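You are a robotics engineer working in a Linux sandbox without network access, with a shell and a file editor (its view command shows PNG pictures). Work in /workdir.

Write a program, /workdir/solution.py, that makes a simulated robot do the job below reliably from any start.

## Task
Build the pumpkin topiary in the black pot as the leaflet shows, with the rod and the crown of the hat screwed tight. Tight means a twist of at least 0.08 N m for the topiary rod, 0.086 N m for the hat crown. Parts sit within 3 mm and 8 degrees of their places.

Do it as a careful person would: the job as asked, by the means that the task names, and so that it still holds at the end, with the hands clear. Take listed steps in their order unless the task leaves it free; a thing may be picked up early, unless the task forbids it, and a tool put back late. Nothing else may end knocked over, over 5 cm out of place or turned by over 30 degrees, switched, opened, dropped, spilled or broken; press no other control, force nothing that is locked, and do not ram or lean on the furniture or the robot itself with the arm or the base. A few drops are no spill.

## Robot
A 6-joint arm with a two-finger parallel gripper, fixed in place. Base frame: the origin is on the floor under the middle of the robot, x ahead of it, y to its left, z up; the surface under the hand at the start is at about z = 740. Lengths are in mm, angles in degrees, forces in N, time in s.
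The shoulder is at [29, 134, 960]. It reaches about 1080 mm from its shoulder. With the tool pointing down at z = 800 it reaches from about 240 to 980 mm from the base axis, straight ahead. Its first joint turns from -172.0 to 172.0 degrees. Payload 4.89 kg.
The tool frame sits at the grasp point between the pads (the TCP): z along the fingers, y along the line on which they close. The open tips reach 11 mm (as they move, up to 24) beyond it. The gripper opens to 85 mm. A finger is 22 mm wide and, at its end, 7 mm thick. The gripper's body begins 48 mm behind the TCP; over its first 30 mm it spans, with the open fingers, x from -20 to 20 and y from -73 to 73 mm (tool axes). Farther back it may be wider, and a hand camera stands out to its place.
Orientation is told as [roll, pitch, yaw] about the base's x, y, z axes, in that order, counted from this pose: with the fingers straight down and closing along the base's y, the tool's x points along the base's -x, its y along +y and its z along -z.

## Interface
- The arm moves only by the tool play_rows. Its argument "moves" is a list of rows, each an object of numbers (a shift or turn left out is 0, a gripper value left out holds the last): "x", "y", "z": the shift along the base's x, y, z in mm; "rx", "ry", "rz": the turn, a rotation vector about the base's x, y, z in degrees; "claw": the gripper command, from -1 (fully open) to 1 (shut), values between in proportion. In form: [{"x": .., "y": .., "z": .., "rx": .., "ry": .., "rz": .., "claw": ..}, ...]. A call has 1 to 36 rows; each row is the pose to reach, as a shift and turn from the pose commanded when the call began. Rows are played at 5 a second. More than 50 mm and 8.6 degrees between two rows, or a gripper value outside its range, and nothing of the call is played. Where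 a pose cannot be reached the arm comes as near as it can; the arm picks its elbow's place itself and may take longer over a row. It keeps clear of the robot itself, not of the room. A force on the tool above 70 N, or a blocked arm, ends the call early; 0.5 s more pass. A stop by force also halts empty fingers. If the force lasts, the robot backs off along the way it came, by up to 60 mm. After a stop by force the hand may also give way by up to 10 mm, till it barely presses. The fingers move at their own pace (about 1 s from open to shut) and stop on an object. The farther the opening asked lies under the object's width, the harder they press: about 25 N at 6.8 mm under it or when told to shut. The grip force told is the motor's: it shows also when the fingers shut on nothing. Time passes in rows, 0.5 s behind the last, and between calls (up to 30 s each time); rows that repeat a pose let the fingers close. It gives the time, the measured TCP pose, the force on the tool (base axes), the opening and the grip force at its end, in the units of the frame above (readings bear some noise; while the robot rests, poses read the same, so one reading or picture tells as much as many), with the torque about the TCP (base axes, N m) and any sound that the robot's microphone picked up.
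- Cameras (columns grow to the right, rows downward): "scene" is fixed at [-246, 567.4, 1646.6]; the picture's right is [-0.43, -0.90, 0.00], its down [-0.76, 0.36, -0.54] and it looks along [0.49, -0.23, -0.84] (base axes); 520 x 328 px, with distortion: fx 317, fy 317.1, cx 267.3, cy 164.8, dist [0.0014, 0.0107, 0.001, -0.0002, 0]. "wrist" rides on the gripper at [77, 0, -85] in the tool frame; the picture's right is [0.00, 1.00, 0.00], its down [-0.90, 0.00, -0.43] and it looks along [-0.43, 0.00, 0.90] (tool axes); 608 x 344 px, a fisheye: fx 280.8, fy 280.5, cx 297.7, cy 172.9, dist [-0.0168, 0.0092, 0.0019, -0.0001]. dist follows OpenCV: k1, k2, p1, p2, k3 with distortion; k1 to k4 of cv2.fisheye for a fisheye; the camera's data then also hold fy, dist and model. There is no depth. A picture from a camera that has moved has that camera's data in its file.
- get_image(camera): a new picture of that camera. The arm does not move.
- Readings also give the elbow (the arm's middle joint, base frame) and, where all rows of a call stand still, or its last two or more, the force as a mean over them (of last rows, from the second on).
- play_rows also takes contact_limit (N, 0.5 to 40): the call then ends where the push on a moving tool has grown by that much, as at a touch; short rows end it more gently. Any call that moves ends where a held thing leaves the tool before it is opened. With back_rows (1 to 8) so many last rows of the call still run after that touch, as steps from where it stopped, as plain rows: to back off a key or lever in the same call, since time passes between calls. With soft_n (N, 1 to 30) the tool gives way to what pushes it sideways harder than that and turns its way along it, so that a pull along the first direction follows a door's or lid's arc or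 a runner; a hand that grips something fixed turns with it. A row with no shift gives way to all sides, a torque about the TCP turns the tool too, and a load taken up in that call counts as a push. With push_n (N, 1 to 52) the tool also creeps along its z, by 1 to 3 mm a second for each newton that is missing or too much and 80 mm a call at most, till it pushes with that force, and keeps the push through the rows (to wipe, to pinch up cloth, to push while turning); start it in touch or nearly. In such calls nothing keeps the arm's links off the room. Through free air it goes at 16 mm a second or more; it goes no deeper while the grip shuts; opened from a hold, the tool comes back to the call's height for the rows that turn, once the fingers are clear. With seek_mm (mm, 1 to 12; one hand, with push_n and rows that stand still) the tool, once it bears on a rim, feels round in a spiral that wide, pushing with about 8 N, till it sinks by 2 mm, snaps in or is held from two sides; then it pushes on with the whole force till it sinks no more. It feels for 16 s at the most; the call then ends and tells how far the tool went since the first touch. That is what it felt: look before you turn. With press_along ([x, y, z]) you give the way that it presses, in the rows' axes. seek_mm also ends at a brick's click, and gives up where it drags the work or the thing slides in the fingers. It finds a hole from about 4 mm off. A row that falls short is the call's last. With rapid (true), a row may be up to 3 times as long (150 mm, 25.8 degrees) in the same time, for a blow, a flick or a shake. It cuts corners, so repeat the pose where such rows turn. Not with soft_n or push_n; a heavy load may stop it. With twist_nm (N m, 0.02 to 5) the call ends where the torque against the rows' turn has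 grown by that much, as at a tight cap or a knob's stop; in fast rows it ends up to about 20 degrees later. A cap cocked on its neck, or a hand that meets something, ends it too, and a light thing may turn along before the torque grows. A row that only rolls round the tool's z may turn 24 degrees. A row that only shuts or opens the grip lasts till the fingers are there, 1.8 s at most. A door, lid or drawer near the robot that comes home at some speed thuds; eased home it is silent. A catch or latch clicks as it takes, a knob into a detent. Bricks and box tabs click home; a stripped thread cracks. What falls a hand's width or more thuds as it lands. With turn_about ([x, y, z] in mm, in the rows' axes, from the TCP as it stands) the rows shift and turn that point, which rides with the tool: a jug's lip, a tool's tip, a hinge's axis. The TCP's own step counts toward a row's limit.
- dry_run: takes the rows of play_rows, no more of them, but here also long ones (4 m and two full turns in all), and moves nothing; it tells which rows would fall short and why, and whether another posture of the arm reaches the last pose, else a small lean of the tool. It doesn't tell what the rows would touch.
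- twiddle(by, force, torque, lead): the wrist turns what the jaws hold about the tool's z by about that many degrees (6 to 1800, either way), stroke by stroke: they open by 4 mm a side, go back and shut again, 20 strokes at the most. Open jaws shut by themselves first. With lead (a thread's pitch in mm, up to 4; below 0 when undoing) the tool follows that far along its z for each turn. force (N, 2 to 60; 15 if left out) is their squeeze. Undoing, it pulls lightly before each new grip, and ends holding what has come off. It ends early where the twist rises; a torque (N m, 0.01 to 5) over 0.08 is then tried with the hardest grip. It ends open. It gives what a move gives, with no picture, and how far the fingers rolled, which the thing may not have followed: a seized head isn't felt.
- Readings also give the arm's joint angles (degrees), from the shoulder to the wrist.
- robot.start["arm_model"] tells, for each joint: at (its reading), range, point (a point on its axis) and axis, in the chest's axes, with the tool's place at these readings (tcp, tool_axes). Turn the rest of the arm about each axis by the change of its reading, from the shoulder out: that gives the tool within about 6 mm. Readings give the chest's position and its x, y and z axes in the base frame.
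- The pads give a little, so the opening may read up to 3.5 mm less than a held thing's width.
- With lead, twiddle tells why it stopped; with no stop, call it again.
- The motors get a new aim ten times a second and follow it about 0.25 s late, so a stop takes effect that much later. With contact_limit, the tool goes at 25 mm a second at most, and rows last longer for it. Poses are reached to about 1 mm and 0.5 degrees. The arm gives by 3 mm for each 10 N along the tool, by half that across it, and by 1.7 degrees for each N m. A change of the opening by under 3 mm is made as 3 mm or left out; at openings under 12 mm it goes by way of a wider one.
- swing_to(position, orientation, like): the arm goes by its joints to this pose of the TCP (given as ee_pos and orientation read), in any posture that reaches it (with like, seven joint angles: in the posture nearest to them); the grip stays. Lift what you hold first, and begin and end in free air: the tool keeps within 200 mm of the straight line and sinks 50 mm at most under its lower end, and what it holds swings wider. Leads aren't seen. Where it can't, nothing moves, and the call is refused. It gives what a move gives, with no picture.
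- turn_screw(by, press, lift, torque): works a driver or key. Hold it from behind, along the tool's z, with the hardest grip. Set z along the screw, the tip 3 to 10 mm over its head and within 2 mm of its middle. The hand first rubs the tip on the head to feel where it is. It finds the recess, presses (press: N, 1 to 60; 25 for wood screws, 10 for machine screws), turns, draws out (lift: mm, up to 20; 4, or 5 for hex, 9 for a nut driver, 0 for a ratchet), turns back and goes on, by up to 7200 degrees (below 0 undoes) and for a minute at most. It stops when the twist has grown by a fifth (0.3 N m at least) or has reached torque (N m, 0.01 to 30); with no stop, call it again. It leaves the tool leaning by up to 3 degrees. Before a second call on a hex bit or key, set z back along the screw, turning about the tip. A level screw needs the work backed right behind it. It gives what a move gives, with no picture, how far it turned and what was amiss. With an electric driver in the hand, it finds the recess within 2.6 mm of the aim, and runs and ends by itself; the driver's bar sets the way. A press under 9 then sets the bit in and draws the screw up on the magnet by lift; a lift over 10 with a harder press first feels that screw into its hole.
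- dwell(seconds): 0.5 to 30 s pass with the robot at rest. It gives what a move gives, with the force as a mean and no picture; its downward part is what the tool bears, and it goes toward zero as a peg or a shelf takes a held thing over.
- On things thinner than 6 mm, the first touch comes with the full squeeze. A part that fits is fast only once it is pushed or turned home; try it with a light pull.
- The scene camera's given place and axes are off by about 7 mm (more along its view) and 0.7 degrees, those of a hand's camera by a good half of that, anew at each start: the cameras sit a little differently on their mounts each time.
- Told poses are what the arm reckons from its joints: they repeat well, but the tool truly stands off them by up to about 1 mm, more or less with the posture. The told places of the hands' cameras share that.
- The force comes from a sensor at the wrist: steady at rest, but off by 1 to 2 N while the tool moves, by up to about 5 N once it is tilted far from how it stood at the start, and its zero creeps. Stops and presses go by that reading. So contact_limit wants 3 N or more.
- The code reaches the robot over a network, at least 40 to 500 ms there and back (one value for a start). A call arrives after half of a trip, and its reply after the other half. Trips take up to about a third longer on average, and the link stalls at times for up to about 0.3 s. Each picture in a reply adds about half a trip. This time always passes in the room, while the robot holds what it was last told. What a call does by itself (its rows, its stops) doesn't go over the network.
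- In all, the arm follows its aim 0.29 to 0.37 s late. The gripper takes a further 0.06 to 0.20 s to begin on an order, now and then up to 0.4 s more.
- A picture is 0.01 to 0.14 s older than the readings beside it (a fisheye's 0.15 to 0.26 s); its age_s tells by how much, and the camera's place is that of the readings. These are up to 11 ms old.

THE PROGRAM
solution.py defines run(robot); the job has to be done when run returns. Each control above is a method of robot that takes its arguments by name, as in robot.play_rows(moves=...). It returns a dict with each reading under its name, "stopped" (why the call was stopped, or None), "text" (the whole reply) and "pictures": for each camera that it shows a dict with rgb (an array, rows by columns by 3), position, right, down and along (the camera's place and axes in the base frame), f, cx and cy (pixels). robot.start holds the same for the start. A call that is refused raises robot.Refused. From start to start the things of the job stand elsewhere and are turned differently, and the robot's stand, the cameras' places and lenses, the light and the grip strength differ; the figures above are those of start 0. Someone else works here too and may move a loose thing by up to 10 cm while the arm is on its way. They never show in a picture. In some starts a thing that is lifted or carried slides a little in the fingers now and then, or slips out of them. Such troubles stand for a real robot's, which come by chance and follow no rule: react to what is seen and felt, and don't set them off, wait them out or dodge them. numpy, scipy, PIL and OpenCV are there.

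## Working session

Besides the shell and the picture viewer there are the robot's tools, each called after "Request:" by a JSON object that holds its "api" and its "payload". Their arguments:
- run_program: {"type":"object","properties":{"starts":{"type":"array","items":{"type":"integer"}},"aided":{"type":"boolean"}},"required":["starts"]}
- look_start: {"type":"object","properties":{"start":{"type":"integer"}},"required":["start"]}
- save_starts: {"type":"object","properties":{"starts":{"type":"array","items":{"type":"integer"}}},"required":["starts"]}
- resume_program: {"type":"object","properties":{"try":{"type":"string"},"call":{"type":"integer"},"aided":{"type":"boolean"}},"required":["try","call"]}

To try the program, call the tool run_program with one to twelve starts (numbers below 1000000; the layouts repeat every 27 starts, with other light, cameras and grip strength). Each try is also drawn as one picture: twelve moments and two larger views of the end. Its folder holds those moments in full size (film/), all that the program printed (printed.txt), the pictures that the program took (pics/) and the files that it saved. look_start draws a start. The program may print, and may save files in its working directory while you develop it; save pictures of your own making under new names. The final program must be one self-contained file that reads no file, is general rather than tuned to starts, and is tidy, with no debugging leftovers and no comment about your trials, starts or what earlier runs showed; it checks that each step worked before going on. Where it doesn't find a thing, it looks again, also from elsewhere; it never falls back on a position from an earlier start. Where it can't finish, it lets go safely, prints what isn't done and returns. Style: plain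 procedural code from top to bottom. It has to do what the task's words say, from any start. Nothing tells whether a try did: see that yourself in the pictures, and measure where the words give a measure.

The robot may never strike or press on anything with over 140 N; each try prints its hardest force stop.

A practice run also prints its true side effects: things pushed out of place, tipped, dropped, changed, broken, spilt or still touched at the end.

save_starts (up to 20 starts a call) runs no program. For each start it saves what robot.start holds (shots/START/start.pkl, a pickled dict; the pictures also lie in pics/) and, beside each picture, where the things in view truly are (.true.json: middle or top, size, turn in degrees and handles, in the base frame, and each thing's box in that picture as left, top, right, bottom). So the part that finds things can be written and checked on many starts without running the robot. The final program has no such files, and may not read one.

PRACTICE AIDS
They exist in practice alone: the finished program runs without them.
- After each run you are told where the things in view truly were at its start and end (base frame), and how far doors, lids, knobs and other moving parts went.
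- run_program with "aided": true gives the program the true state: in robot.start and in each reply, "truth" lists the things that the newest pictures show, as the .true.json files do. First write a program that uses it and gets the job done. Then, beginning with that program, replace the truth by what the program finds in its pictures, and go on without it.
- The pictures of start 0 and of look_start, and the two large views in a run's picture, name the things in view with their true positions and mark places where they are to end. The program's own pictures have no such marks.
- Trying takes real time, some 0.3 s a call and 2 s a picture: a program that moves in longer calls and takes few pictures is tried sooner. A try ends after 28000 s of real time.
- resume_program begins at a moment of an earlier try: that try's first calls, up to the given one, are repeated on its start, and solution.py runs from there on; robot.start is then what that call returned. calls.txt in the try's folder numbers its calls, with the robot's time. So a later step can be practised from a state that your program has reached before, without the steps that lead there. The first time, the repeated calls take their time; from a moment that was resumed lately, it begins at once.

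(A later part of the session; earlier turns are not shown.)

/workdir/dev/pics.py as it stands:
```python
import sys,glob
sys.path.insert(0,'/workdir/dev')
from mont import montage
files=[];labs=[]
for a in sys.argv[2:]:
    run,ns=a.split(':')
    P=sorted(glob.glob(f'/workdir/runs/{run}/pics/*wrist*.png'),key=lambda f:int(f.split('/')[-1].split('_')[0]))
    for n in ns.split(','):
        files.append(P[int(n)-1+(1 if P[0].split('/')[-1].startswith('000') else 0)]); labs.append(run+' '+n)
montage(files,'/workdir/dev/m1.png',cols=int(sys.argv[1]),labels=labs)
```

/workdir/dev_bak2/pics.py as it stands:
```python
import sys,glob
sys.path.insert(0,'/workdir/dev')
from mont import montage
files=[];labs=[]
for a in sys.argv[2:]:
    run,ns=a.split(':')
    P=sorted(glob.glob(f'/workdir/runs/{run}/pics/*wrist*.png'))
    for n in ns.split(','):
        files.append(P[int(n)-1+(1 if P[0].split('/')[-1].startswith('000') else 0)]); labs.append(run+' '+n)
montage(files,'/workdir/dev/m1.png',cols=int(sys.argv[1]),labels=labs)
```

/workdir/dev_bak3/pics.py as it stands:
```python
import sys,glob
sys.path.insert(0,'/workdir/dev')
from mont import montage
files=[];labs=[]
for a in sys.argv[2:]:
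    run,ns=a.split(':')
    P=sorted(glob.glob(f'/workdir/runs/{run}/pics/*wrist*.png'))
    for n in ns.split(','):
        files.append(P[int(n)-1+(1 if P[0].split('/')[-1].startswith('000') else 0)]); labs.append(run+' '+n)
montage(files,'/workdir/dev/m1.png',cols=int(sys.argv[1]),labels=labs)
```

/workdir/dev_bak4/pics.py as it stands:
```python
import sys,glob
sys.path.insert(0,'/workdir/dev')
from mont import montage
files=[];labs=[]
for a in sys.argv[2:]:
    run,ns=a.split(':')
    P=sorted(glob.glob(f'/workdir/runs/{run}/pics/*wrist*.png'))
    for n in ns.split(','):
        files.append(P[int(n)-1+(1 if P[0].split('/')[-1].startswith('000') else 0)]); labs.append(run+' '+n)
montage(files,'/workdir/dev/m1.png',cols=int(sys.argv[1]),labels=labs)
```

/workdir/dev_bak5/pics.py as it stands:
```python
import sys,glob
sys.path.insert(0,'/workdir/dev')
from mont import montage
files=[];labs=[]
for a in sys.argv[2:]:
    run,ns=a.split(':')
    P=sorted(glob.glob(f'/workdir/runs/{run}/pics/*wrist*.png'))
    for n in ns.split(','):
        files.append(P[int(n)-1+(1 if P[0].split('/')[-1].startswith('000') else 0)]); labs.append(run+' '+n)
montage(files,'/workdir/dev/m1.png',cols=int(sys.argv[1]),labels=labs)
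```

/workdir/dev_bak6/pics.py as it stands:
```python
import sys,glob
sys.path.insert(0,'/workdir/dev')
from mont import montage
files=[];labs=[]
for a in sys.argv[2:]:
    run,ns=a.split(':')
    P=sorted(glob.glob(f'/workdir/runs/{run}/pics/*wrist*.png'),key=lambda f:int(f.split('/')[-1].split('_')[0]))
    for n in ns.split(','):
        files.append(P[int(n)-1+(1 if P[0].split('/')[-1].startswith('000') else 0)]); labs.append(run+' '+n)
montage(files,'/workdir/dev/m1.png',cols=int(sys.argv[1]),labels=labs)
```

```bash
cd /workdir; awk '/DROPPED leaf/{f=1} f' runs/048_start4/log.txt | grep -E "collar|trouble" | head -5 | cut -c1-130; grep -B3 "hat crown is not where" runs/048_start12/log.txt | cut -c1-150;  cat /tmp/s2.txt /tmp/s3.txt | wc -l;  cat /tmp/s2.txt /tmp/s3.txt | grep -v "\[\]"; n=$(grep "DROPPED leaf" runs/048_start4/log.txt | awk '{print substr($2,2)}'); echo $n; python3 dev/pics.py 2 048_start4:$((n+1)),$((n+2))
```

```text
 870 #83 DROPPED leaf collar
 870 #83 trouble test drop
 892 #86 seated collar 0.25 1.00 [0.2 -0.4 -2.3] 0.18 err[1.7 -0.8 -167.3]t22
 931 #96 collar (0.17 0.15 0.09 0.07 0.06 0.05) (err[-108.7 241.8 -236.1]t22)
1034 #116 collar (0.04 0.02 0.01 0.00 0.00) (err[20.0 87.0 -219.6]t22)
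1466 #145 DONE hat brim
1486 #149 locate hat crown 4 (0.88) (0.31 [-0.3 0.4 0.6] err[-0.3 0.1 0.1]t0)
1496 #150 hover 0.02 0.00 [0.1 -0.4 0.1] lean 0 slant 0 [0.0 0.0 -2.9] 46.00
1496 #150 trouble the hat crown is not where it was
41
220 045_start10 r 760 az 58 takes 10 nudges 0 ['leaf collar r1084: too few views'] 42s
83
```

View /workdir/dev/m1.png

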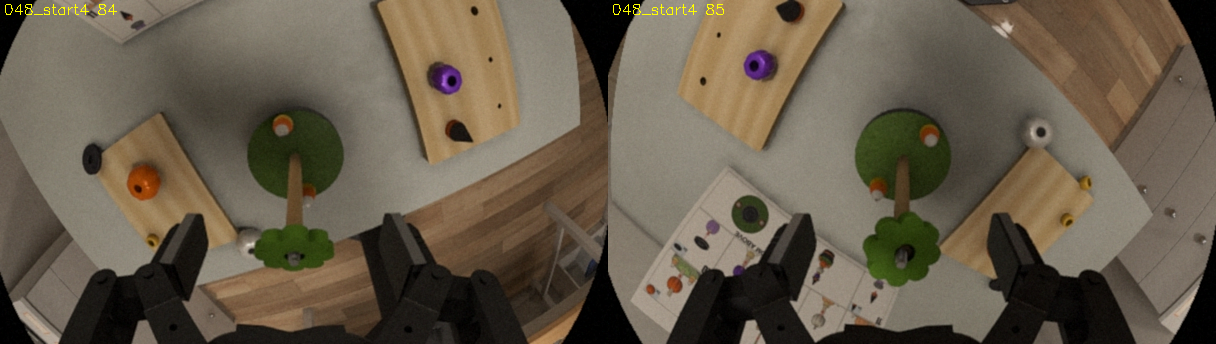

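```bash
cd /workdir; ls; ls dev; wc -l dev/p*.py; ps aux | grep python | head
```

```text
dev
dev_bak1
dev_bak2
dev_bak3
dev_bak4
dev_bak5
dev_bak6
pics
runs
shots
solution.py
start0
build.py
collect.py
crops.py
devhooks.py
ed.py
env.py
fallen.py
lay.py
lg.sh
lib.py
lib0.py
m1.png
m2.png
mock.py
mont.py
o1.txt
o2.txt
p1_motion.py
p2_fit.py
p3_find.py
p4_look.py
p5_task.py
pics.py
resume.py
shifted.py
show.py
stats.py
t1.py
t2.py
t3.py
t4.py
t5.py
t6.py
t7.py
v.py
x1.py
  455 dev/p1_motion.py
  199 dev/p2_fit.py
  325 dev/p3_find.py
  152 dev/p4_look.py
  668 dev/p5_task.py
   10 dev/pics.py
 1809 total
agent     8834  0.0  0.0   4320  2656 ?        S    23:20   0:00 grep python
```

```bash
cd /workdir; cat dev/build.py; cat dev/p5_task.py
```

```text
import sys
parts=['p1_motion.py','p2_fit.py','p3_find.py','p4_look.py','p5_task.py']
text=''.join(open('/workdir/dev/'+p).read() for p in parts)
if len(sys.argv)>1 and sys.argv[1]=='final':
    text=''.join(l for l in text.splitlines(True) if not l.rstrip().endswith('#DEV'))
else:
    text+=open('/workdir/dev/devhooks.py').read().replace('DEV_DROPS=[]','DEV_DROPS=%r'%sys.argv[1:])
compile(text,'solution.py','exec')
open('/workdir/solution.py','w').write(text)
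print(len(text.splitlines()),'lines')


# ---------------------------------------------------------------- planning grasps

# How parts are held: their width between the pads, and the stretch of their axis along which the pads touch.
HOLDS = {'rod': (14.0, 36, 52), 'crown': (32.0, -28, -16), 'pick': (22.6, -7, 1), 'collar': (56.0, -5, 5),
         'brim': (56.7, -4.5, 4.5), 'large': (59.8, -3, 3), 'medium': (52.0, -3, 3), 'small': (43.5, -3, 3),
         'bead': (27.0, -3, 3)}
STEM_HOLD = (7.0, -27, -23)
DROPS = {'pick': 6.0}
SCREW_GRIPS = {'rod': 46.0, 'crown': -24.0}     # where the finger tips are on a screwed part, above its middle
TIGHT = 0.115
HOVER, LIFT = 70.0, 42.0


def grips(kind, hold, lean, upright):
    """The ways to hold a part with its axis at a lean to the tool's, and how good each is (up to 1).

    A part that is to be set down upright may not be held with the fingers' ends far below its foot.
    """
    width, low, high = hold
    axis, tip, found = hand(0, lean).T @ UP, tip_reach(width), []
    foot = 10.0 if kind == 'pick' else SIZE[kind][1] / 2
    for side in (0,) if lean == 0 else (-8, -6, -3, 0, 3, 6, 8):
        for depth in (1, 2.5, 4, 5.5, 7, 9, 11, 13):
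            pos = np.array([side, 0, tip - depth]) - (low + high) / 2 * axis
            touch = pos + np.linspace(low, high, 9)[:, None] * axis
            quality = ramp(np.minimum(11 - np.abs(touch[:, 0]), tip - touch[:, 2]), 0, 8).mean()
            below = upright * max(0.0, ((pos - [[-11, 0, tip], [11, 0, tip]]) @ axis).max() - foot + 1)
            if quality > 0.2 and below < DROPS.get(kind, 3.0) - 1:
                load = {'kind': kind, 'pos': pos, 'axis': axis, 'lean': lean, 'width': width, 'upright': upright}
                found.append((load, quality - 0.08 * below))
    return found


def finger_gaps(positions, R, width, skip):
    """For each of some places of the TCP, how near the fingers' ends come to anything."""
    balls = hand_balls(width)
    return distance(positions[:, None] + balls[balls[:, 3] == 0, :3] @ R.T, skip).min(1)


def side_grasps(name, hold, leans, upright):
    """Grasps across a part's axis, each as its score, the tool's pose, the opening and the part's pose in the hand."""
    thing, width, found = things[name], hold[0], []
    ends = [thing['axis'], -thing['axis']] if thing['kind'] in RINGS else [thing['axis']]
    for lean in leans:
        options = grips(thing['kind'], hold, lean, upright)
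        if not options:
            continue
        offsets = np.array([load['pos'] for load, _ in options])
        qualities = np.array([quality for _, quality in options])
        for axis, around in itertools.product(ends, range(0, 360, 12)):
            across = turn(around * axis) @ unit(np.cross(UP, axis) + [1e-6, 0, 0])
            R = np.column_stack([np.cross(across, axis), across, axis]) @ hand(0, lean)
            slant, positions = tilt_of(-R[:, 2]), thing['pos'] - offsets @ R.T
            if slant > 62 or abs(across[2]) > 0.5 or not posture_ok(joints_for(positions[0], R)):
                continue
            shut = finger_gaps(positions, R, width, [name])
            for spare, aside, penalty in [(14, 0, 0), (7, 0, 0.3)] + [(14, 5.5, 0.6), (14, -5.5, 0.6)] * (not upright):
                gaps = np.minimum(shut, finger_gaps(positions + aside * across, R, width + spare, [name]))
                scores = np.where(gaps > 0.8, qualities + 0.1 * np.minimum(gaps, 3), -9) - penalty
                best = np.argmax(scores)
                if scores[best] > -5:
                    score = scores[best] - (slant / 90) ** 2 - (min(abs(lean), 64) / 130) ** 2 - 0.5 * abs(across[2])
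                    found.append((score, positions[best] + aside * across, R, width + spare, options[best][0]))
    return found


def end_grasps(name):
    """Grasps from end to end of a part that lies on its side; a pick's point is barely above what it lies on."""
    thing, found = things[name], []
    kind, (radius, length) = thing['kind'], SIZE[thing['kind']]
    if length > 70 or abs(thing['axis'][2]) > 0.35:
        return found
    skews, leans = ((0, 5, -5, 10, -10), (0,)) if kind == 'pick' else ((0,), range(-44, 45, 4))
    for swing, skew, lean, side in itertools.product((90, -90), skews, leans, range(-8, 9, 2)):
        R = hand(bearing(thing['axis']) + swing + skew, lean)
        width, across = length * abs(thing['axis'] @ R[:, 1]), abs(side) + length / 2 * abs(thing['axis'] @ R[:, 0])
        if kind == 'pick':
            beyond = thing['pos'][2] - support_under(thing['pos']) - 0.9
        else:
            beyond = 11 if length > radius else -8
        p = thing['pos'] + (beyond - tip_reach(width)) * R[:, 2] + side * R[:, 0]
        load = {'kind': kind, 'pos': R.T @ (thing['pos'] - p), 'axis': R.T @ thing['axis'],
                'width': width, 'upright': False}
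        if across < 9.5:
            gap = finger_gaps(p[None] + 4 * UP, R, width + 10, [name])[0]
            found.append((min(gap, 4) - across / 3 - abs(lean) / 30, p, R, width + 10, load))
    return found


def way_out(name, p, R, load):
    """The shift that lifts a grasped part clear: straight up, or also aside where something overhangs it; or None."""
    if load['kind'] in ('pick', 'rod') and things[name]['axis'][2] > 0.95:
        return LIFT * UP
    options = []
    for lift in [LIFT * UP] + [LIFT * UP + 30 * heading(around) for around in range(0, 360, 45)]:
        path = [p + share * lift for share in (0.15, 0.35, 0.65)] + [p + lift + rise * UP for rise in (0, 20, 40, 70)]
        options.append((clearances([(point, R) for point in path], load['width'], load, [name]).min(), lift))
        if options[0][0] > 3:
            break
    gap, lift = max(options, key=lambda option: option[0])
    return lift if gap > -2.5 else None


def reachable(name, grasps):
    """Those of the grasps, best first, that have not failed before, each with the hand's ways in and out."""
    for _, p, R, opening, load in sorted(grasps, key=lambda grasp: -grasp[0]):
        if any(np.linalg.norm(p - place) < 6 and abs(R[:, 1] @ axes[:, 1]) > 0.97 for place, axes in state['blocked']):
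            continue
        for back in (UP, -R[:, 2]):
            poses = [(p + step * back, R) for step in (0, 10, 25, 40, 55, HOVER)]
            gaps = clearances(poses, opening, skip=[name])
            if gaps[0] > 0.8 and gaps[1:].min() > 1.5 and clearances(poses[-1:], FULL_OPEN)[0] > 3:
                lift = way_out(name, p, R, load)
                if lift is not None and route(state['aim'], poses[-1], FULL_OPEN, None):
                    yield p, R, opening, dict(load, back=back, lift=lift)
                    break


def way_in(kind):
    """How far above its seat a part meets the hole or the rod's end, and how far above its seat it may be let go."""
    if kind in RINGS:
        stacked = sum(SIZE[t['kind']][1] for t in things.values() if 'seat' in t and t['kind'] in RINGS)
        return ROD_SEAT + SIZE['rod'][1] / 2 - POT_TOP - stacked, 3.0
    return {'pick': (20.0, 6.0), 'rod': (9.0, 0.0), 'crown': (8.0, 2.5)}[kind]


def placings(load, place, rise, drop, least):
    """The tool poses, best first, that set a held part upright at a place, coming down from a rise above it."""
    support = [name for name in on_topiary() if things[name]['kind'] not in ('rod', 'pick')]
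    poses = [(place - R @ load['pos'], R) for R in (hand(yaw, load['lean']) for yaw in range(0, 360, 8))]
    lowest, found = clearances([(p + drop * UP, R) for p, R in poses], load['width']), []
    for (p, R), low in zip(poses, lowest):
        if low > least - 4:
            path = [(p + height * UP, R) for height in np.linspace(1, rise + 30, 8)]
            gap = min(clearances(path, load['width'] + spare, skip=support).min() for spare in (0, 10))
            if gap > least:
                q = joints_for(p, R)
                strain = abs(q[4] - 90) + max(0, abs(q[3] - 95) - 60)
                found.append((min(gap, 9) - strain / 15 - effort(p, R) / 80, p, R))
    return [option[1:] for option in sorted(found, key=lambda option: -option[0])]


def room_to_turn(p, R, load):
    """How many steps of 7.5 degrees, 40 at the most, the hand can turn a held part clockwise on its thread."""
    centre, swings = p + R @ load['pos'], [turn([0, 0, -7.5 * step]) for step in range(1, 41)]
    poses = [(centre + swing @ (p - centre), swing @ R) for swing in swings]
    return int(np.cumprod(clearances(poses, load['width'] + 10, skip=['rod']) > 3).sum())


def seatings(load, seat, least):
    """The tool poses, best first, that bring a held part to its seat; for a screwed one with room to turn."""
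    place = things['pot']['pos'] + things['pot']['frame'] @ seat
    rise, drop = way_in(load['kind'])
    options = placings(load, place, rise, drop, least)
    if load['kind'] not in SCREWED:
        return options
    rooms = [room_to_turn(p + rise * UP, R, load) for p, R in options]
    return [options[i] for i in np.argsort(np.negative(rooms), kind='stable') if rooms[i] >= 14]


def direct_grasp(name):
    """The best grasp that lets a part go straight to its seat, or None."""
    thing, seats = things[name], {}
    lean = {'crown': 0, 'rod': 88}.get(thing['kind'], 64)
    grasps = side_grasps(name, HOLDS[thing['kind']], range(-lean, lean + 1, 4), True)
    for p, R, opening, load in reachable(name, grasps):
        del things[name]
        hold = (load['lean'], *load['pos'])
        if hold not in seats:
            seats[hold] = seatings(load, SEATS[name], 3.5)
        ends = [(end + (way_in(thing['kind'])[0] + 20) * UP, axes) for end, axes in seats[hold][:6]]
        ways = sum(route((p + load['lift'], R), end, load['width'], load) is not None for end in ends)
        things[name] = thing
        if ways > 1:
            return p, R, opening, load
    return None


def can_stand(load):
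    """Whether a held part can be set upright on the table without the hand touching that first."""
    balls = hand_balls(min(load['width'] + 10, FULL_OPEN))
    return (load['upright'] and load['kind'] not in ('pick', 'rod')
            and ((balls[:, :3] - load['pos']) @ load['axis'] - balls[:, 3]).min() > -SIZE[load['kind']][1] / 2 - 2)


def standing_grasp(name):
    """The best grasp that lets a part be set upright elsewhere, or None."""
    grasps = side_grasps(name, HOLDS[things[name]['kind']], range(-64, 65, 4), True)
    return next(reachable(name, [grasp for grasp in grasps if can_stand(grasp[4])]), None)


def any_grasp(name):
    """A grasp that at least lets a part be laid down elsewhere, or None."""
    kind = things[name]['kind']
    holds, leans = [HOLDS[kind]] + [STEM_HOLD] * (kind == 'pick'), range(-120, 121, 8)
    if kind == 'rod':
        holds = [(HOLDS[kind][0], middle - 8, middle + 8) for middle in (0, 40, -40, 72, -76)]
        leans = [lean for lean in leans if abs(lean) > 60]
    choices = [side_grasps(name, hold, leans, False) for hold in holds] + [end_grasps(name)]
    return next(itertools.chain(*(reachable(name, grasps) for grasps in choices)), None)


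def pushes(name):
    """Ways to push a part towards open ground with the shut fingers: a score, the tool's first pose, the direction."""
    thing = things[name]
    body = np.vstack([points for points, _ in SHAPES[thing['kind']]]) @ frame_along(thing['axis']).T
    floor = np.r_[thing['pos'][:2], support_under(thing['pos'])]
    for around in range(0, 360, 15):
        way = heading(around)
        gaps = [distance(thing['pos'] + body[body[:, 2] > body[:, 2].min() + 5] + step * way, [name]).min()
                for step in (0, 8, 16, 28, 40)]
        if min(gaps) < min(gaps[0], 2) - 1 or support_under(floor + 50 * way) != floor[2]:
            continue
        room = distance(floor + 40 * way + np.array([[60], [85]]) * UP, [name]).min() + 8 * way @ unit(floor - ARM_BASE)
        for yaw, lean in itertools.product(range(around, around + 360, 45), (0, 20, -20, 40, -40)):
            R = hand(yaw, lean)
            p = floor + ((body @ way).min() - 18) * way + (2.5 + abs(lean) / 6) * UP - tip_reach(0) * R[:, 2]
            down = [(p - step * R[:, 2], R) for step in (0, 20, 40, HOVER)]
            along = [(p + step * way - back * R[:, 2], R)
                     for step, back in ((18, 0), (36, 0), (54, 0), (44, 35), (44, HOVER))]
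            if clearances(down, 0).min() > 1 and clearances(along, 0, skip=[name]).min() > 1:
                yield room - abs(lean) / 5 - (yaw - around) % 90 / 10, p, R, way


# ---------------------------------------------------------------- taking and putting down

def holds_part():
    load = state['load']
    return load is not None and state['reply']['grip_force'] > 5 and abs(state['width'] - load['width']) < 4


def check_hold(view):
    """Look how the held part lies in the fingers, and follow it if it has slid. Returns the share of it found."""
    load, p, R = state['load'], state['p'], state['R']
    pos, frame, shape = p + R @ load['pos'], frame_along(R @ load['axis']), SHAPES[load['kind']]
    unmoved = fit(shape, pos, frame, [view], [1, 0.7, 1, 0.3, 0.3, 0.3], (5, 3, 2), basis=R)[2]
    pivot, fits = p + (tip_reach(load['width']) - 8) * R[:, 2], []
    for angle, sink in itertools.product((0, -8, 8, -16, 16), (0, 5, 11, 18, 26)):
        swing = turn(angle * R[:, 1])
        fits.append(fit(shape, pivot + swing @ (pos - pivot - sink * UP), swing @ frame, [view],
                        [3, 1, 3, 1, 4, 1], (8, 5, 3, 2), basis=R))
    seen, turned, share = best_fit(fits)
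    moved, swung = R.T @ (seen - pos), turn_between(frame, turned) @ R[:, 1]
    note('in hand', load['kind'], '%.2f %.2f' % (unmoved, share), moved, '%.1f' % swung, 'lean %.0f w%.1f' % (load['lean'], state['width']), dev_hand(load['kind'], pos, R))  #DEV
    if share < max(0.5, unmoved + 0.22):
        return unmoved
    load['pos'], load['lean'] = load['pos'] + moved * [1, 0, 1], load['lean'] - swung
    load['axis'] = hand(0, load['lean']).T @ UP
    note('SLID', load['lean'], load['axis'], R.T @ turned[:, 2])  #DEV
    return share


def take(name, grasp):
    """Check from above that the part is still there, grasp it and lift it."""
    p, R, opening, load = grasp
    thing, kind = things[name], load['kind']
    travel(p + HOVER * load['back'], R)
    view = snapshot()
    pos, frame, share = fit(SHAPES[kind], thing['pos'], frame_along(thing['axis']), [view],
                            [2, 2, 2, 1, 1, 1], (5, 3, 2))
    match = colour_match(kind, pos, frame, [view])
    note('hover %.2f %.2f' % (share, match), pos - thing['pos'], 'lean', load.get('lean'), 'slant %.0f' % tilt_of(-R[:, 2]), load['pos'], opening)  #DEV
< truncated lines 275-352 >
... load['taken'], SIZE[load['kind']]
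    if can_stand(load):
        axes = hand(0, load['lean'])
    elif load['kind'] in ('pick', 'rod') and (axes @ load['axis'])[2] > 0.5:
        axes = hand(0, load['lean'] + (68 if load['lean'] <= 0 else -68))
    axis = axes @ load['axis']
    foot = min((points @ frame_along(axis)[2]).min() for points, _ in SHAPES[load['kind']])
    for floor in free_spots()[:8]:
        inward = bearing(ARM_BASE - floor) - bearing(axis if abs(axis[2]) < 0.7 else axes[:, 0])
        for offset in (0, 35, -35, 70, -70, 110, -110, 180):
            R = turn([0, 0, inward + offset]) @ axes
            p = floor + (3 - foot) * UP - R @ load['pos']
            lying = R @ load['axis'] if load['kind'] != 'rod' else heading(bearing(R @ load['axis']))
            bed = floor + (radius + 12) * UP + np.linspace(-0.55, 0.55, 12)[:, None] * length * lying * [1, 1, 0]
            if (clearances([(p, R)], min(load['width'] + 10, FULL_OPEN))[0] > 0.5 and distance(bed).min() > radius + 11
                    and route(state['aim'], (p + 45 * UP, R), state['width'], load)):
                middle = floor + (radius if load['kind'] == 'rod' else -foot) * UP
                yield p, R, {'kind': load['kind'], 'pos': middle, 'axis': lying}


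def set_aside():
    """Put the held part down, if possible where it can then be taken straight to its seat, or else be set upright."""
    name, options = state['load']['name'], []
    for p, R, resting in itertools.islice(layings(state['load']), 30):
        things[name] = resting
        options.append((2 if direct_grasp(name) else 1 if standing_grasp(name) else 0, p, R, resting))
        del things[name]
        if options[-1][0] == 2:
            break
    if not options:
        raise Trouble('no place to put down the %s' % name)
    _, p, R, resting = max(options, key=lambda option: option[0])
    travel(p + 45 * UP, R)
    go(p - 12 * UP, step=3, contact_limit=4)
    let_go(60)
    things[name] = resting


# ---------------------------------------------------------------- putting parts on

# How far off the middle a part may be, how deep it then gets, how far off it still slips in, and the push for that.
ENTRY = {'ring': ([0, 3.8, 4.3], [17.3, 12.4, 0], 1.0, 4), 'pick': ([0, 2.2, 3.0], [4.6, 2.5, 0], 2.2, 10)}


def feel_in(entry, p, R, rise):
    """Feel a held part into its hole, or onto the rod; they should meet at a rise above the tool's last pose.

    Each touch tells by its depth how far off the middle it was; the next try goes to the likeliest middle.
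    Returns how much lower than thought the part hangs in the fingers.
    """
    misses, depths, catch, push = ENTRY[entry]
    top, through, early = p + rise * UP, min(depths[0] + 1.8, rise - 1.5), 0.0
    grid, sags = level_grid((0, 0), 9, 0.25), np.arange(-10, 10.1, 0.25)
    belief = (1 + (grid ** 2).sum(2) / 4)[..., None] ** -2.0 * (1 + sags ** 2 / 3) ** -1.5
    for _ in range(16):
        chance = cv2.GaussianBlur(belief.sum(2), (0, 0), 2.5 * catch)
        aim = top + np.r_[grid[np.unravel_index(np.argmax(chance), chance.shape)], early]
        go(aim + 7 * UP, R, step=8, settle=2)
        go(aim - (through + 3) * UP, step=2.2, settle=0, contact_limit=push)
        depth = top[2] - state['p'][2]
        if depth + early > through:
            note('in at', state['p'] - top)  #DEV
            return early
        note('touch', aim - top, state['p'] - top, state['reply']['contact_force'])  #DEV
        miss = np.linalg.norm(grid - (state['p'] - top)[:2], axis=2)[..., None]
        error = depth - np.interp(miss, misses, depths) - sags
        belief *= (0.03 + ramp(miss, catch - 0.5, catch + 0.4)) * (0.03 + np.exp(-(error / 0.8) ** 2))
        early = max(early, -depth)
        go(np.r_[state['aim'][0][:2], top[2] + early + 7], step=8, settle=0)
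    raise Trouble('the %s does not find its way in' % state['load']['name'])


def felt():
    """The force on the tool and the torque about the held part's middle, with the arm at rest."""
    reply = state['robot'].dwell(seconds=0.6)
    force = np.array(reply['contact_force'])
    return np.array([force, reply['wrist_torque'] - np.cross(state['R'] @ state['load']['pos'] / 1000, force)])


def slide_home(height, drop):
    """Lower the held part till it bears with the TCP near a height; where it jams, give way to what is felt."""
    for tries in range(9):
        if not go(np.r_[state['aim'][0][:2], height - 12], step=5, contact_limit=7):
            raise Trouble('the %s meets no seat' % state['load']['name'])
        above = state['p'][2] - height
        note('slid to %.1f' % above, state['reply']['contact_force'])  #DEV
        if above < drop + 2 + tries:
            return
        pressed = felt()
        shift(3 * UP)
        force, torque = (pressed - felt()) * [1, 1, 0]
        swing = turn(2.5 * (above > 15) * torque / max(np.linalg.norm(torque), 0.15))
        p, R = state['aim']
        offset = R @ state['load']['pos']
        go(p + offset - swing @ offset + force / max(np.linalg.norm(force), 1.5) + UP, swing @ R)
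    raise Trouble('the %s jams on its way down' % state['load']['name'])


def twist(centre, step, rows, **limits):
    """Turn the hand clockwise about a centre, pressing enough to keep the pot still. True if a limit ended it."""
    p, R = state['aim']
    swings = [turn([0, 0, -step * max(0, row)]) for row in range(-1, rows + 1)]
    return play([(centre + swing @ (p - centre), swing @ R) for swing in swings],
                push_n=6, press_along=[0, 0, -1], **limits)


def start_thread(p, R):
    """Press the held part lightly onto its thread and turn it till a light pull no longer lifts it."""
    rows = room_to_turn(p, R, state['load'])
    for offset in [np.zeros(3)] + [4 * heading(angle) for angle in range(0, 360, 72)]:
        travel(p + offset + 16 * UP, R)
        touched = go(p + offset - 12 * UP, step=2, contact_limit=4)
        note('thread touch', touched, rows, state['p'] - p)  #DEV
        if not touched or state['p'][2] > p[2] + 10:
            break
        for _ in range(2):
            twist(things['pot']['pos'] + offset, 7.5, rows // 2)
        note('turned', state['p'] - p, state['reply']['contact_force'])  #DEV
        if shift(8 * UP, step=1.5, contact_limit=4):
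            note('holds', state['p'] - p, state['reply']['contact_force'])  #DEV
            return
    raise Trouble('the thread of the %s does not take' % state['load']['name'])


def grip_anew(p, width):
    """Open the fingers, wind the wrist back and grip the screwed part again. Returns the twist sensor's zero."""
    set_jaws(width + 12)
    go(p)
    R = state['aim'][1]
    back = joints_for(p, R)[5] + 150
    level = hand(bearing(-R[:, 0]))
    play([(p, turn([0, 0, back * f]) @ level) for f in np.r_[np.linspace(0, 1, 16), 1, 1]])
    idle = state['robot'].dwell(seconds=0.6)['wrist_torque'][2]
    set_jaws(0)
    if abs(state['width'] - width) > 4:
        raise Trouble('the fingers do not find the part that is to be screwed')
    return idle


def tighten(p, width):
    """Slowly turn a part that has begun to bear. True once the twist, measured while it turns, has reached TIGHT."""
    idle = grip_anew(p, width)
    if twist(p, 1.5, 20, twist_nm=TIGHT):
        for _ in range(4):
            twist(p, 1.5, 3)
            note('nudged', state['reply']['joint angles'][-1], state['reply']['wrist_torque'][2], 'idle', idle)  #DEV
            if state['reply']['wrist_torque'][2] - idle >= TIGHT:
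                return True
    return False


def screw_tight(name):
    """Turn a part whose thread has taken, grip by grip, till the twist at the wrist passes TIGHT."""
    thing = things[name]
    width, foot = HOLDS[thing['kind']][0], SCREW_GRIPS[thing['kind']]
    p = thing['pos'] + (foot + tip_reach(width)) * UP
    if np.linalg.norm(state['p'] - p) > 25:
        yaws = sorted(range(0, 360, 30), key=lambda yaw: not posture_ok(joints_for(p + HOVER * UP, hand(yaw))))
        travel(p + HOVER * UP, hand(yaws[0]))
        if go(p, step=5, contact_limit=7):
            raise Trouble('the fingers met something beside the %s' % name)
    for _ in range(14):
        grip_anew(p, width)
        bears = twist(p, 7.5, 20, twist_nm=0.05) or twist(p, 7.5, 20, twist_nm=0.05)
        note('stroke', bears, state['p'] - p, state['reply']['joint angles'][-1], state['reply']['wrist_torque'][2], dev_screw(name))  #DEV
        if bears and tighten(p, width):
            let_go(70)
            return
    raise Trouble('the %s does not get tight' % name)


def pot_is_there(view):
    """Whether a view over the held part leaves no doubt that the topiary stands where it stood."""
    pot, load = things['pot'], state['load']
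    hidden = cover(np.zeros(view['rgb'].shape[:2], np.uint8), view, state['p'] + state['R'] @ load['pos']
                   + SHAPES[load['kind']][0][0] @ frame_along(state['R'] @ load['axis']).T, 1)
    view = dict(view, hidden=cv2.dilate(hidden, np.ones((9, 9))))
    if len(outline(topiary_shape(), pot['pos'], pot['frame'], view)[0]) < 30:
        return True
    pos, _, share = fit(topiary_shape(), pot['pos'], pot['frame'], [view], [2, 2, FIXED, FIXED, FIXED, 2], (6, 4, 2))
    note('over pot %.2f' % share, pos - pot['pos'], len(outline(topiary_shape(), pot['pos'], pot['frame'], view)[0]))  #DEV
    return share > 0.25 and np.linalg.norm(pos - pot['pos']) < 4


def put_on(seat, wary):
    """Carry the held part to the topiary and bring it to its seat; if wary, only when it is seen to be held well."""
    load = state['load']
    kind, name = load['kind'], load['name']
    rise, drop = way_in(kind)
    p, R = carry_to(seatings(load, seat, 1.0), rise + 20)
    view, held = snapshot(), load['pos']
    if check_hold(view) < (0.4 if kind == 'rod' else 0.2) and wary:
        raise Trouble('the %s has shifted in the fingers' % name)
    if not pot_is_there(view):
        measure_topiary()
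        held = None
    if load['pos'] is not held:
        p, R = carry_to(seatings(load, seat, 1.0), rise + 20)
    if kind in SCREWED:
        start_thread(p + rise * UP, R)
        state['load'] = None
        things[name] = {'kind': kind, 'pos': things['pot']['pos'] + seat, 'axis': UP, 'seat': seat}
        if abs(load['lean']) > 5:
            let_go(70)
    else:
        slide_home(p[2] + feel_in('pick' if kind == 'pick' else 'ring', p, R, rise), drop)
        let_go(rise + 30)


# ---------------------------------------------------------------- the job

def draw_up():
    """Draw the hand straight up, clear of everything; a held part that does not come along is let go."""
    p, R = state['aim']
    for height in state['table'] + np.array([345, 300, 220, 150, 90]):
        if height > p[2] and posture_ok(joints_for(np.r_[p[:2], height], R), leeway=2):
            near_pot = np.linalg.norm((p - things['pot']['pos'])[:2]) < 90 if 'pot' in things else False
            if state['load'] and not near_pot:
                return
            if state['load'] and go(np.r_[p[:2], height], step=5, contact_limit=4):
                let_go(1)
            go(np.r_[p[:2], height], step=10)
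            return


def recover():
    """After a trouble, get the hand clear and empty."""
    take_readings(state['robot'].dwell(seconds=1))
    if not holds_part():
        state['load'] = None
        set_jaws(min(max(state['width'], FULL_OPEN * (1 - state['claw']) / 2) + 10, FULL_OPEN))
    draw_up()
    if state['load'] and state['load'].pop('fresh', False):
        set_aside()
    elif state['load']:
        go(np.r_[state['p'][:2], state['table']], step=5, contact_limit=4)
        let_go(60)
        draw_up()
    set_jaws(FULL_OPEN)


def fetch(name):
    """Take a part in a grasp that lets it go to its seat, if need be after moving it to where that can be done."""
    for _ in range(6):
        locate(name)
        grasp = direct_grasp(name)
        if grasp:
            take(name, grasp)
            return
        grasp = standing_grasp(name) or any_grasp(name)
        if grasp:
            take(name, grasp)
            set_aside()
        else:
            nudge(name)
    raise Trouble('the %s offers no good grasp' % name)


def confirm(name, kind, rises):
    """Look whether a part is at one of some rises above its seat, and if so count it to the topiary."""
    pot, seats = things['pot'], [SEATS[name] + rise * UP for rise in rises]
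    things['supposed'] = {'kind': kind, 'pos': pot['pos'] + pot['frame'] @ seats[-1], 'axis': UP}
    try:
        views = measure_topiary()
    finally:
        del things['supposed']
    if not any(is_seated(kind, seat, views) for seat in seats):
        return False
    things[name] = {'kind': kind, 'axis': UP, 'seat': SEATS[name]}
    set_topiary(things['pot']['pos'], things['pot']['frame'])
    return True


def do_step(name, kind, attempt):
    """One attempt at a step of the leaflet; after a failed one, nothing that was seen before is relied on."""
    there = state['brought'] == name and confirm(name, kind, (0, 4, 8) if kind in SCREWED else (0,))
    if there and kind not in SCREWED:
        return
    if not there:
        if attempt > 0 or not state['calibrated']:
            survey(name)
        if not state['calibrated']:
            calibrate_closely()
        if 'seat' not in things.get(name, {}):
            fetch(name)
            state['brought'] = name
            put_on(SEATS[name], wary=attempt < 2)
    if kind in SCREWED:
        screw_tight(name)
    if not confirm(name, kind, (0,)):
        raise Trouble('the %s is not in its seat' % name)


def withdraw():
    """Put down what is held and get the hand clear, as far as that can be done."""
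    for _ in range(3):
        try:
            recover()
            return
        except Exception as trouble:
            print('While letting go:', trouble)


def run(robot):
    things.clear()
    state.clear()
    state.update({'robot': robot, 'claw': -1.0, 'load': None, 'table': 740.0, 'boards': [], 'leaflet': None,
                  'leaflet share': 0.0, 'calibrated': False, 'brought': None, 'blocked': [], 'first survey': [],
                  'mount': (np.zeros(3), np.eye(3), 1.0), 'grey': np.array([0.0, 0.08, 4.9])})
    take_readings(robot.start)
    for number, (name, kind, _) in enumerate(STEPS):
        for attempt in range(10):
            try:
                if attempt:
                    recover()
                do_step(name, kind, attempt)
                note('DONE', name)  #DEV
                break
            except Exception as trouble:
                dev_trouble(trouble)  #DEV
                print('While putting on the %s: %s' % (name, trouble))
        else:
            withdraw()
            print('Not done: ' + ', '.join(step[0] for step in STEPS[number:]))
            return
    withdraw()
    print('The topiary is built.')
```

```bash
cd /workdir; kill 8268 8270; tail -n 3 /tmp/s2.txt /tmp/s3.txt; grep -c . /tmp/s2.txt /tmp/s3.txt; sed -n 270,356p dev/p5_task.py; cat dev/p4_look.py
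```

```text
==> /tmp/s2.txt <==
219 039_start17 r 493 az 61 takes 12 nudges 0 [] 71s
220 045_start10 r 760 az 58 takes 10 nudges 0 ['leaf collar r1084: too few views'] 42s
221 042_start1000 r 481 az 58 takes 11 nudges 0 ['second pick r439: the fingers cannot get at the second pick'] 57s

==> /tmp/s3.txt <==
318 039_start17 r 426 az 53 takes 12 nudges 0 [] 75s
319 045_start25 r 401 az 50 takes 12 nudges 0 [] 68s
320 040_start24 r 563 az 56 takes 13 nudges 0 [] 73s
/tmp/s2.txt:22
/tmp/s3.txt:21
        note('met at', R.T @ (state['p'] - p), state['reply']['contact_force'])  #DEV
        raise Trouble('the fingers met something beside the %s' % name)
    set_jaws(0)
    in_hand = state['R'].T @ (thing['pos'] - state['p']) * [1, 0, 1]
    state['load'] = dict(load, pos=in_hand, name=name, taken=state['R'], fresh=True)
    note('grip', state['width'], state['reply']['grip_force'], state['R'].T @ (thing['pos'] - state['p']) - load['pos'], state['reply']['contact_force'])  #DEV
    if not holds_part():
        state['load'] = None
        raise Trouble('the fingers missed the %s' % name)
    del things[name]
    shift(load['lift'], step=7)


def nudge(name):
    """Push a part that the fingers cannot get round a little way towards open ground."""
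    for _, p, R, way in sorted(pushes(name), key=lambda option: -option[0]):
        if route(state['aim'], (p - HOVER * R[:, 2], R), FULL_OPEN, None):
            note('nudge', name, way, tilt_of(-R[:, 2]))  #DEV
            travel(p - HOVER * R[:, 2], R)
            set_jaws(0)
            if not go(p, step=5, contact_limit=5):
                go(p + 54 * way, step=3, contact_limit=6)
                shift(-10 * way)
                things[name]['pos'] = things[name]['pos'] + 40 * way
            shift(-HOVER * R[:, 2], step=10)
            set_jaws(FULL_OPEN)
            return
    raise Trouble('the fingers cannot get at the %s' % name)


def let_go(rise):
    """Open the fingers a little and draw them straight up, as far as the arm reaches."""
    set_jaws(min(state['width'] + 10, FULL_OPEN))
    state['load'] = None
    shift(15 * UP, step=6, settle=0)
    p, R = state['aim']
    shift(max([0] + [step for step in np.linspace(0, rise, 12) if posture_ok(joints_for(p + step * UP, R))]) * UP)
    set_jaws(FULL_OPEN)


def carry_to(options, rise):
    """Carry the held part to a rise above the first of some tool poses to which there is a way."""
    for p, R in options:
        if route(state['aim'], (p + rise * UP, R), state['width'], state['load']):
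            travel(p + rise * UP, R)
            return p, R
    raise Trouble('no clear way with the %s' % state['load']['name'])


def free_spots():
    """Level places between the pot and the boards' corners with the most room round them, best first."""
    corners = [np.r_[board[:2], 0] + turn([0, 0, board[2]]) @ np.r_[(BOARD_HALF - 30) * signs, 0]
               for board in state['boards'] for signs in itertools.product((1, -1), repeat=2)]
    hull = cv2.convexHull(np.array(corners + [things['pot']['pos']], np.float32)[:, :2].copy())
    options, chosen = [], []
    for xy in level_grid(things['pot']['pos'], 500, 15).reshape(-1, 2):
        if cv2.pointPolygonTest(hull, tuple(xy), False) > 0 and 400 < np.linalg.norm(xy - ARM_BASE[:2]) < 780:
            floor = np.r_[xy, support_under(xy)]
            room = min(np.linalg.norm(t['pos'][:2] - xy) - max(SIZE[t['kind']][0], 30) for t in things.values())
            if room > 35 and (support_under(floor + circle(42, 0, count=12)) == floor[2]).all():
                options.append((min(room, 110) - np.linalg.norm(xy - state['p'][:2]) / 15, floor))
    for _, floor in sorted(options, key=lambda option: -option[0]):
        if all(np.linalg.norm(floor - other) > 50 for other in chosen):
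            chosen.append(floor)
    return chosen


def layings(load):
    """Tool poses that set a held part down on a free spot, each with the pose in which the part will then rest.

    It is set upright if it can stand so, else laid down: as it was taken or, if it stood, leaning far over.
    """
    axes, (radius, length) = load['taken'], SIZE[load['kind']]
    if can_stand(load):
        axes = hand(0, load['lean'])
    elif load['kind'] in ('pick', 'rod') and (axes @ load['axis'])[2] > 0.5:
        axes = hand(0, load['lean'] + (68 if load['lean'] <= 0 else -68))
    axis = axes @ load['axis']
    foot = min((points @ frame_along(axis)[2]).min() for points, _ in SHAPES[load['kind']])
    for floor in free_spots()[:8]:
        inward = bearing(ARM_BASE - floor) - bearing(axis if abs(axis[2]) < 0.7 else axes[:, 0])
        for offset in (0, 35, -35, 70, -70, 110, -110, 180):
            R = turn([0, 0, inward + offset]) @ axes
            p = floor + (3 - foot) * UP - R @ load['pos']
            lying = R @ load['axis'] if load['kind'] != 'rod' else heading(bearing(R @ load['axis']))
            bed = floor + (radius + 12) * UP + np.linspace(-0.55, 0.55, 12)[:, None] * length * lying * [1, 1, 0]
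            if (clearances([(p, R)], min(load['width'] + 10, FULL_OPEN))[0] > 0.5 and distance(bed).min() > radius + 11


# ---------------------------------------------------------------- looking round

def overlook(azimuth, lean, radius=600):
    """A picture of the table from high above."""
    travel(np.r_[ARM_BASE[:2], state['table'] + 360] + radius * heading(azimuth), hand(azimuth, lean))
    return snapshot()


def views_from(poses):
    """Pictures from those of the poses that the arm can get to."""
    views = []
    for p, R in poses:
        if route(state['aim'], (p, R), state['width'], state['load']):
            travel(p, R)
            views.append(snapshot())
    return views


def on_topiary():
    return [name for name, thing in things.items() if name in ('pot', 'supposed') or 'seat' in thing]


def search_pot():
    """Look along the table, from where the hand is, till the pot is found."""
    start = bearing(state['p'] - ARM_BASE)
    for offset in (0, 35, -35, 70, -70):
        if abs(start + offset) < 140 and find_pot([overlook(start + offset, 18)]):
            return
    raise Trouble('the pot is nowhere to be seen')


def calibrate(views, height_slack):
    """Correct the camera's mount, and the table's height, on the pot's top. Returns the share of it found."""
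    pos, frame, share = fit(topiary_shape(), things['pot']['pos'], things['pot']['frame'], views,
                            [20, 20, height_slack, FIXED, FIXED, 20], (10, 8, 6, 4, 3, 2, 2), calibrate=True)
    note('calibrate %.2f' % share, state['mount'][0], '%.4f' % state['mount'][2], pos, dev_err('pot', pos))  #DEV
    state['table'] = pos[2] - POT_TOP
    set_topiary(pos, frame)
    return share


def survey(wanted):
    """Map the whole table, and look farther afield if the wanted part is not among what is found."""
    if 'pot' not in things:
        go(np.r_[state['p'][:2], state['table'] + 360])
        search_pot()
    middle = state.setdefault('middle', bearing(things['pot']['pos'] - ARM_BASE))
    sweep = middle + np.linspace(-50, 50, 5) * (1 if bearing(state['p'] - ARM_BASE) < middle else -1)
    views = [overlook(azimuth, 18) for azimuth in sweep] + [overlook(azimuth, -6) for azimuth in sweep[::-1]]
    if not (find_pot(views) or find_pot(views[5:])):
        raise Trouble('the pot is nowhere to be seen')
    measure_grey(views)
    if not state['calibrated']:
        calibrate(views, FIXED)
    state['first survey'] = state['first survey'] or views[:]
    map_table(views)
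    if wanted not in things or state['leaflet share'] < 0.35:
        sweep = [azimuth for azimuth in middle + np.linspace(-75, 75, 7) if abs(azimuth) < 145]
        views += [overlook(azimuth, 0, 760) for azimuth in sweep]
        views += [overlook(azimuth, 30, 560) for azimuth in sweep[::-1]]
        views += views_from(viewpoints(things['pot']['pos'], 6, on_topiary()))
        map_table(views)
    state['survey'] = views


def calibrate_closely():
    """Calibrate the camera on close views of the pot, from all round and at several slants."""
    top = things['pot']['pos'] + POT_TOP * UP
    azimuth = bearing(top - ARM_BASE)
    slanted = [(top - R @ (CAMERA_AT + 190 * CAMERA_AXES[:, 2]), R)
               for R in (hand(azimuth + 90, -30), hand(azimuth, 40), hand(azimuth - 90, -30))]
    views = views_from(viewpoints(top, 4, ['pot']) + slanted)
    before = state['mount'], state['table']
    if not find_pot(views) or calibrate(views, FIXED) < 0.55:
        state['mount'], state['table'] = before
        raise Trouble('the pot is not where it was')
    find_pot(views)
    unmoved = np.linalg.norm(things['pot']['pos'] + POT_TOP * UP - top) < 8
    both, height = views + state['survey'] * int(unmoved), state['table']
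    calibrate(both, 3.0)
    if abs(state['table'] - height) < 3:
        things['pot']['pos'][2] = height + POT_TOP
        calibrate(both, FIXED)
    state['calibrated'] = True
    map_table(state['survey'] + views)
    dev_dump()  #DEV


def measure_topiary():
    """Measure from all round where the topiary stands, following it if it was moved. Returns the views."""
    for _ in range(3):
        pot = things['pot']
        tall = any(things[name]['kind'] == 'rod' for name in on_topiary())
        views = views_from(viewpoints(pot['pos'] + (160 if tall else POT_TOP) * UP, 3, on_topiary()))
        pos, frame, share = fit(topiary_shape(), pot['pos'], pot['frame'], views,
                                [5, 5, FIXED, FIXED, FIXED, 5], (8, 5, 3, 2, 2))
        note('topiary %.2f' % share, len(views), pos - pot['pos'], dev_err('pot', pos))  #DEV
        if share > 0.4 and len(views) > 1:
            set_topiary(pos, frame)
            return views
        if not (views and find_pot(views)):
            search_pot()
    raise Trouble('the pot cannot be made out')


def is_seated(kind, seat, views):
    """Whether the views show a part of this kind in its seat."""
    place = things['pot']['pos'] + things['pot']['frame'] @ seat
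    pos, frame, share = fit(SHAPES[kind], place, np.eye(3), views, [1, 1, 3, 2, 2, FIXED], (5, 3, 2, 2))
    match = colour_match(kind, pos, frame, views)
    note('seated', kind, '%.2f %.2f' % (share, match), pos - place, tilt_of(frame[:, 2]), dev_err(kind, pos))  #DEV
    return share * match > (0.22 if kind in RINGS and kind != 'collar' else 0.33) and np.linalg.norm(pos - place) < 3


def settle(thing, views):
    """Refine a part's pose; one that stands flat on its support is made to do so exactly."""
    kind, pos, frame = thing['kind'], thing['pos'], frame_along(thing['axis'])
    pos, frame, _ = fit(SHAPES[kind], pos, frame, views, [3, 3, 3, 5, 5, 5], (3, 2, 2))
    flat = support_under(pos) + SIZE[kind][1] / 2 - {'pick': 20, 'rod': ROD_SUNK}.get(kind, 0)
    if tilt_of(frame[:, 2]) < 6 and abs(pos[2] - flat) < 2.5:
        pos, frame, _ = fit(SHAPES[kind], np.r_[pos[:2], flat], np.eye(3), views, [3, 3] + [FIXED] * 4, (3, 2, 2))
    thing.update(pos=pos, axis=frame[:, 2])


def locate(name):
    """Measure a loose part, and the board near it, from close by, following it if it was moved."""
    if name not in things:
        raise Trouble('the %s is nowhere to be seen' % name)
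    for least in (0.45, 0.36, 0.28):
        old = things[name]
        kind = old['kind']
        views = views_from(viewpoints(old['pos'] + (kind == 'rod') * 50 * old['axis'][2] * UP, 4, [name]))
        del things[name]
        poses = [(old['pos'], way * old['axis']) for way in (1, -1)] + resting_poses(kind, old['pos'])
        found = [identify(kind, poses, views)]
        if views and found[0][1] < 0.62:
            found += candidates(kind, views, level_grid(old['pos'], 130, 2), 2)
        thing, score = max(found, key=lambda option: option[1])
        things[name] = thing if score > 0.22 else old
        note('locate', name, len(views), [f[1] for f in found], thing and (tilt_of(thing['axis']), thing['pos'] - old['pos'], dev_err(kind, thing['pos'])))  #DEV
        if score < 0.22:
            break
        if score > least and np.linalg.norm(thing['pos'] - old['pos']) < 25:
            for board in state['boards']:
                if (np.abs(in_frame(thing['pos'], board)) < BOARD_HALF + 70).all():
                    place, share = fit_level('board', board[:3], board[3], views, 2, (4, 3, 2, 2))
                    board[:3] = place if share > 0.3 else board[:3]
            settle(thing, views)
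            return
    raise Trouble('the %s is not where it was' % name)
```

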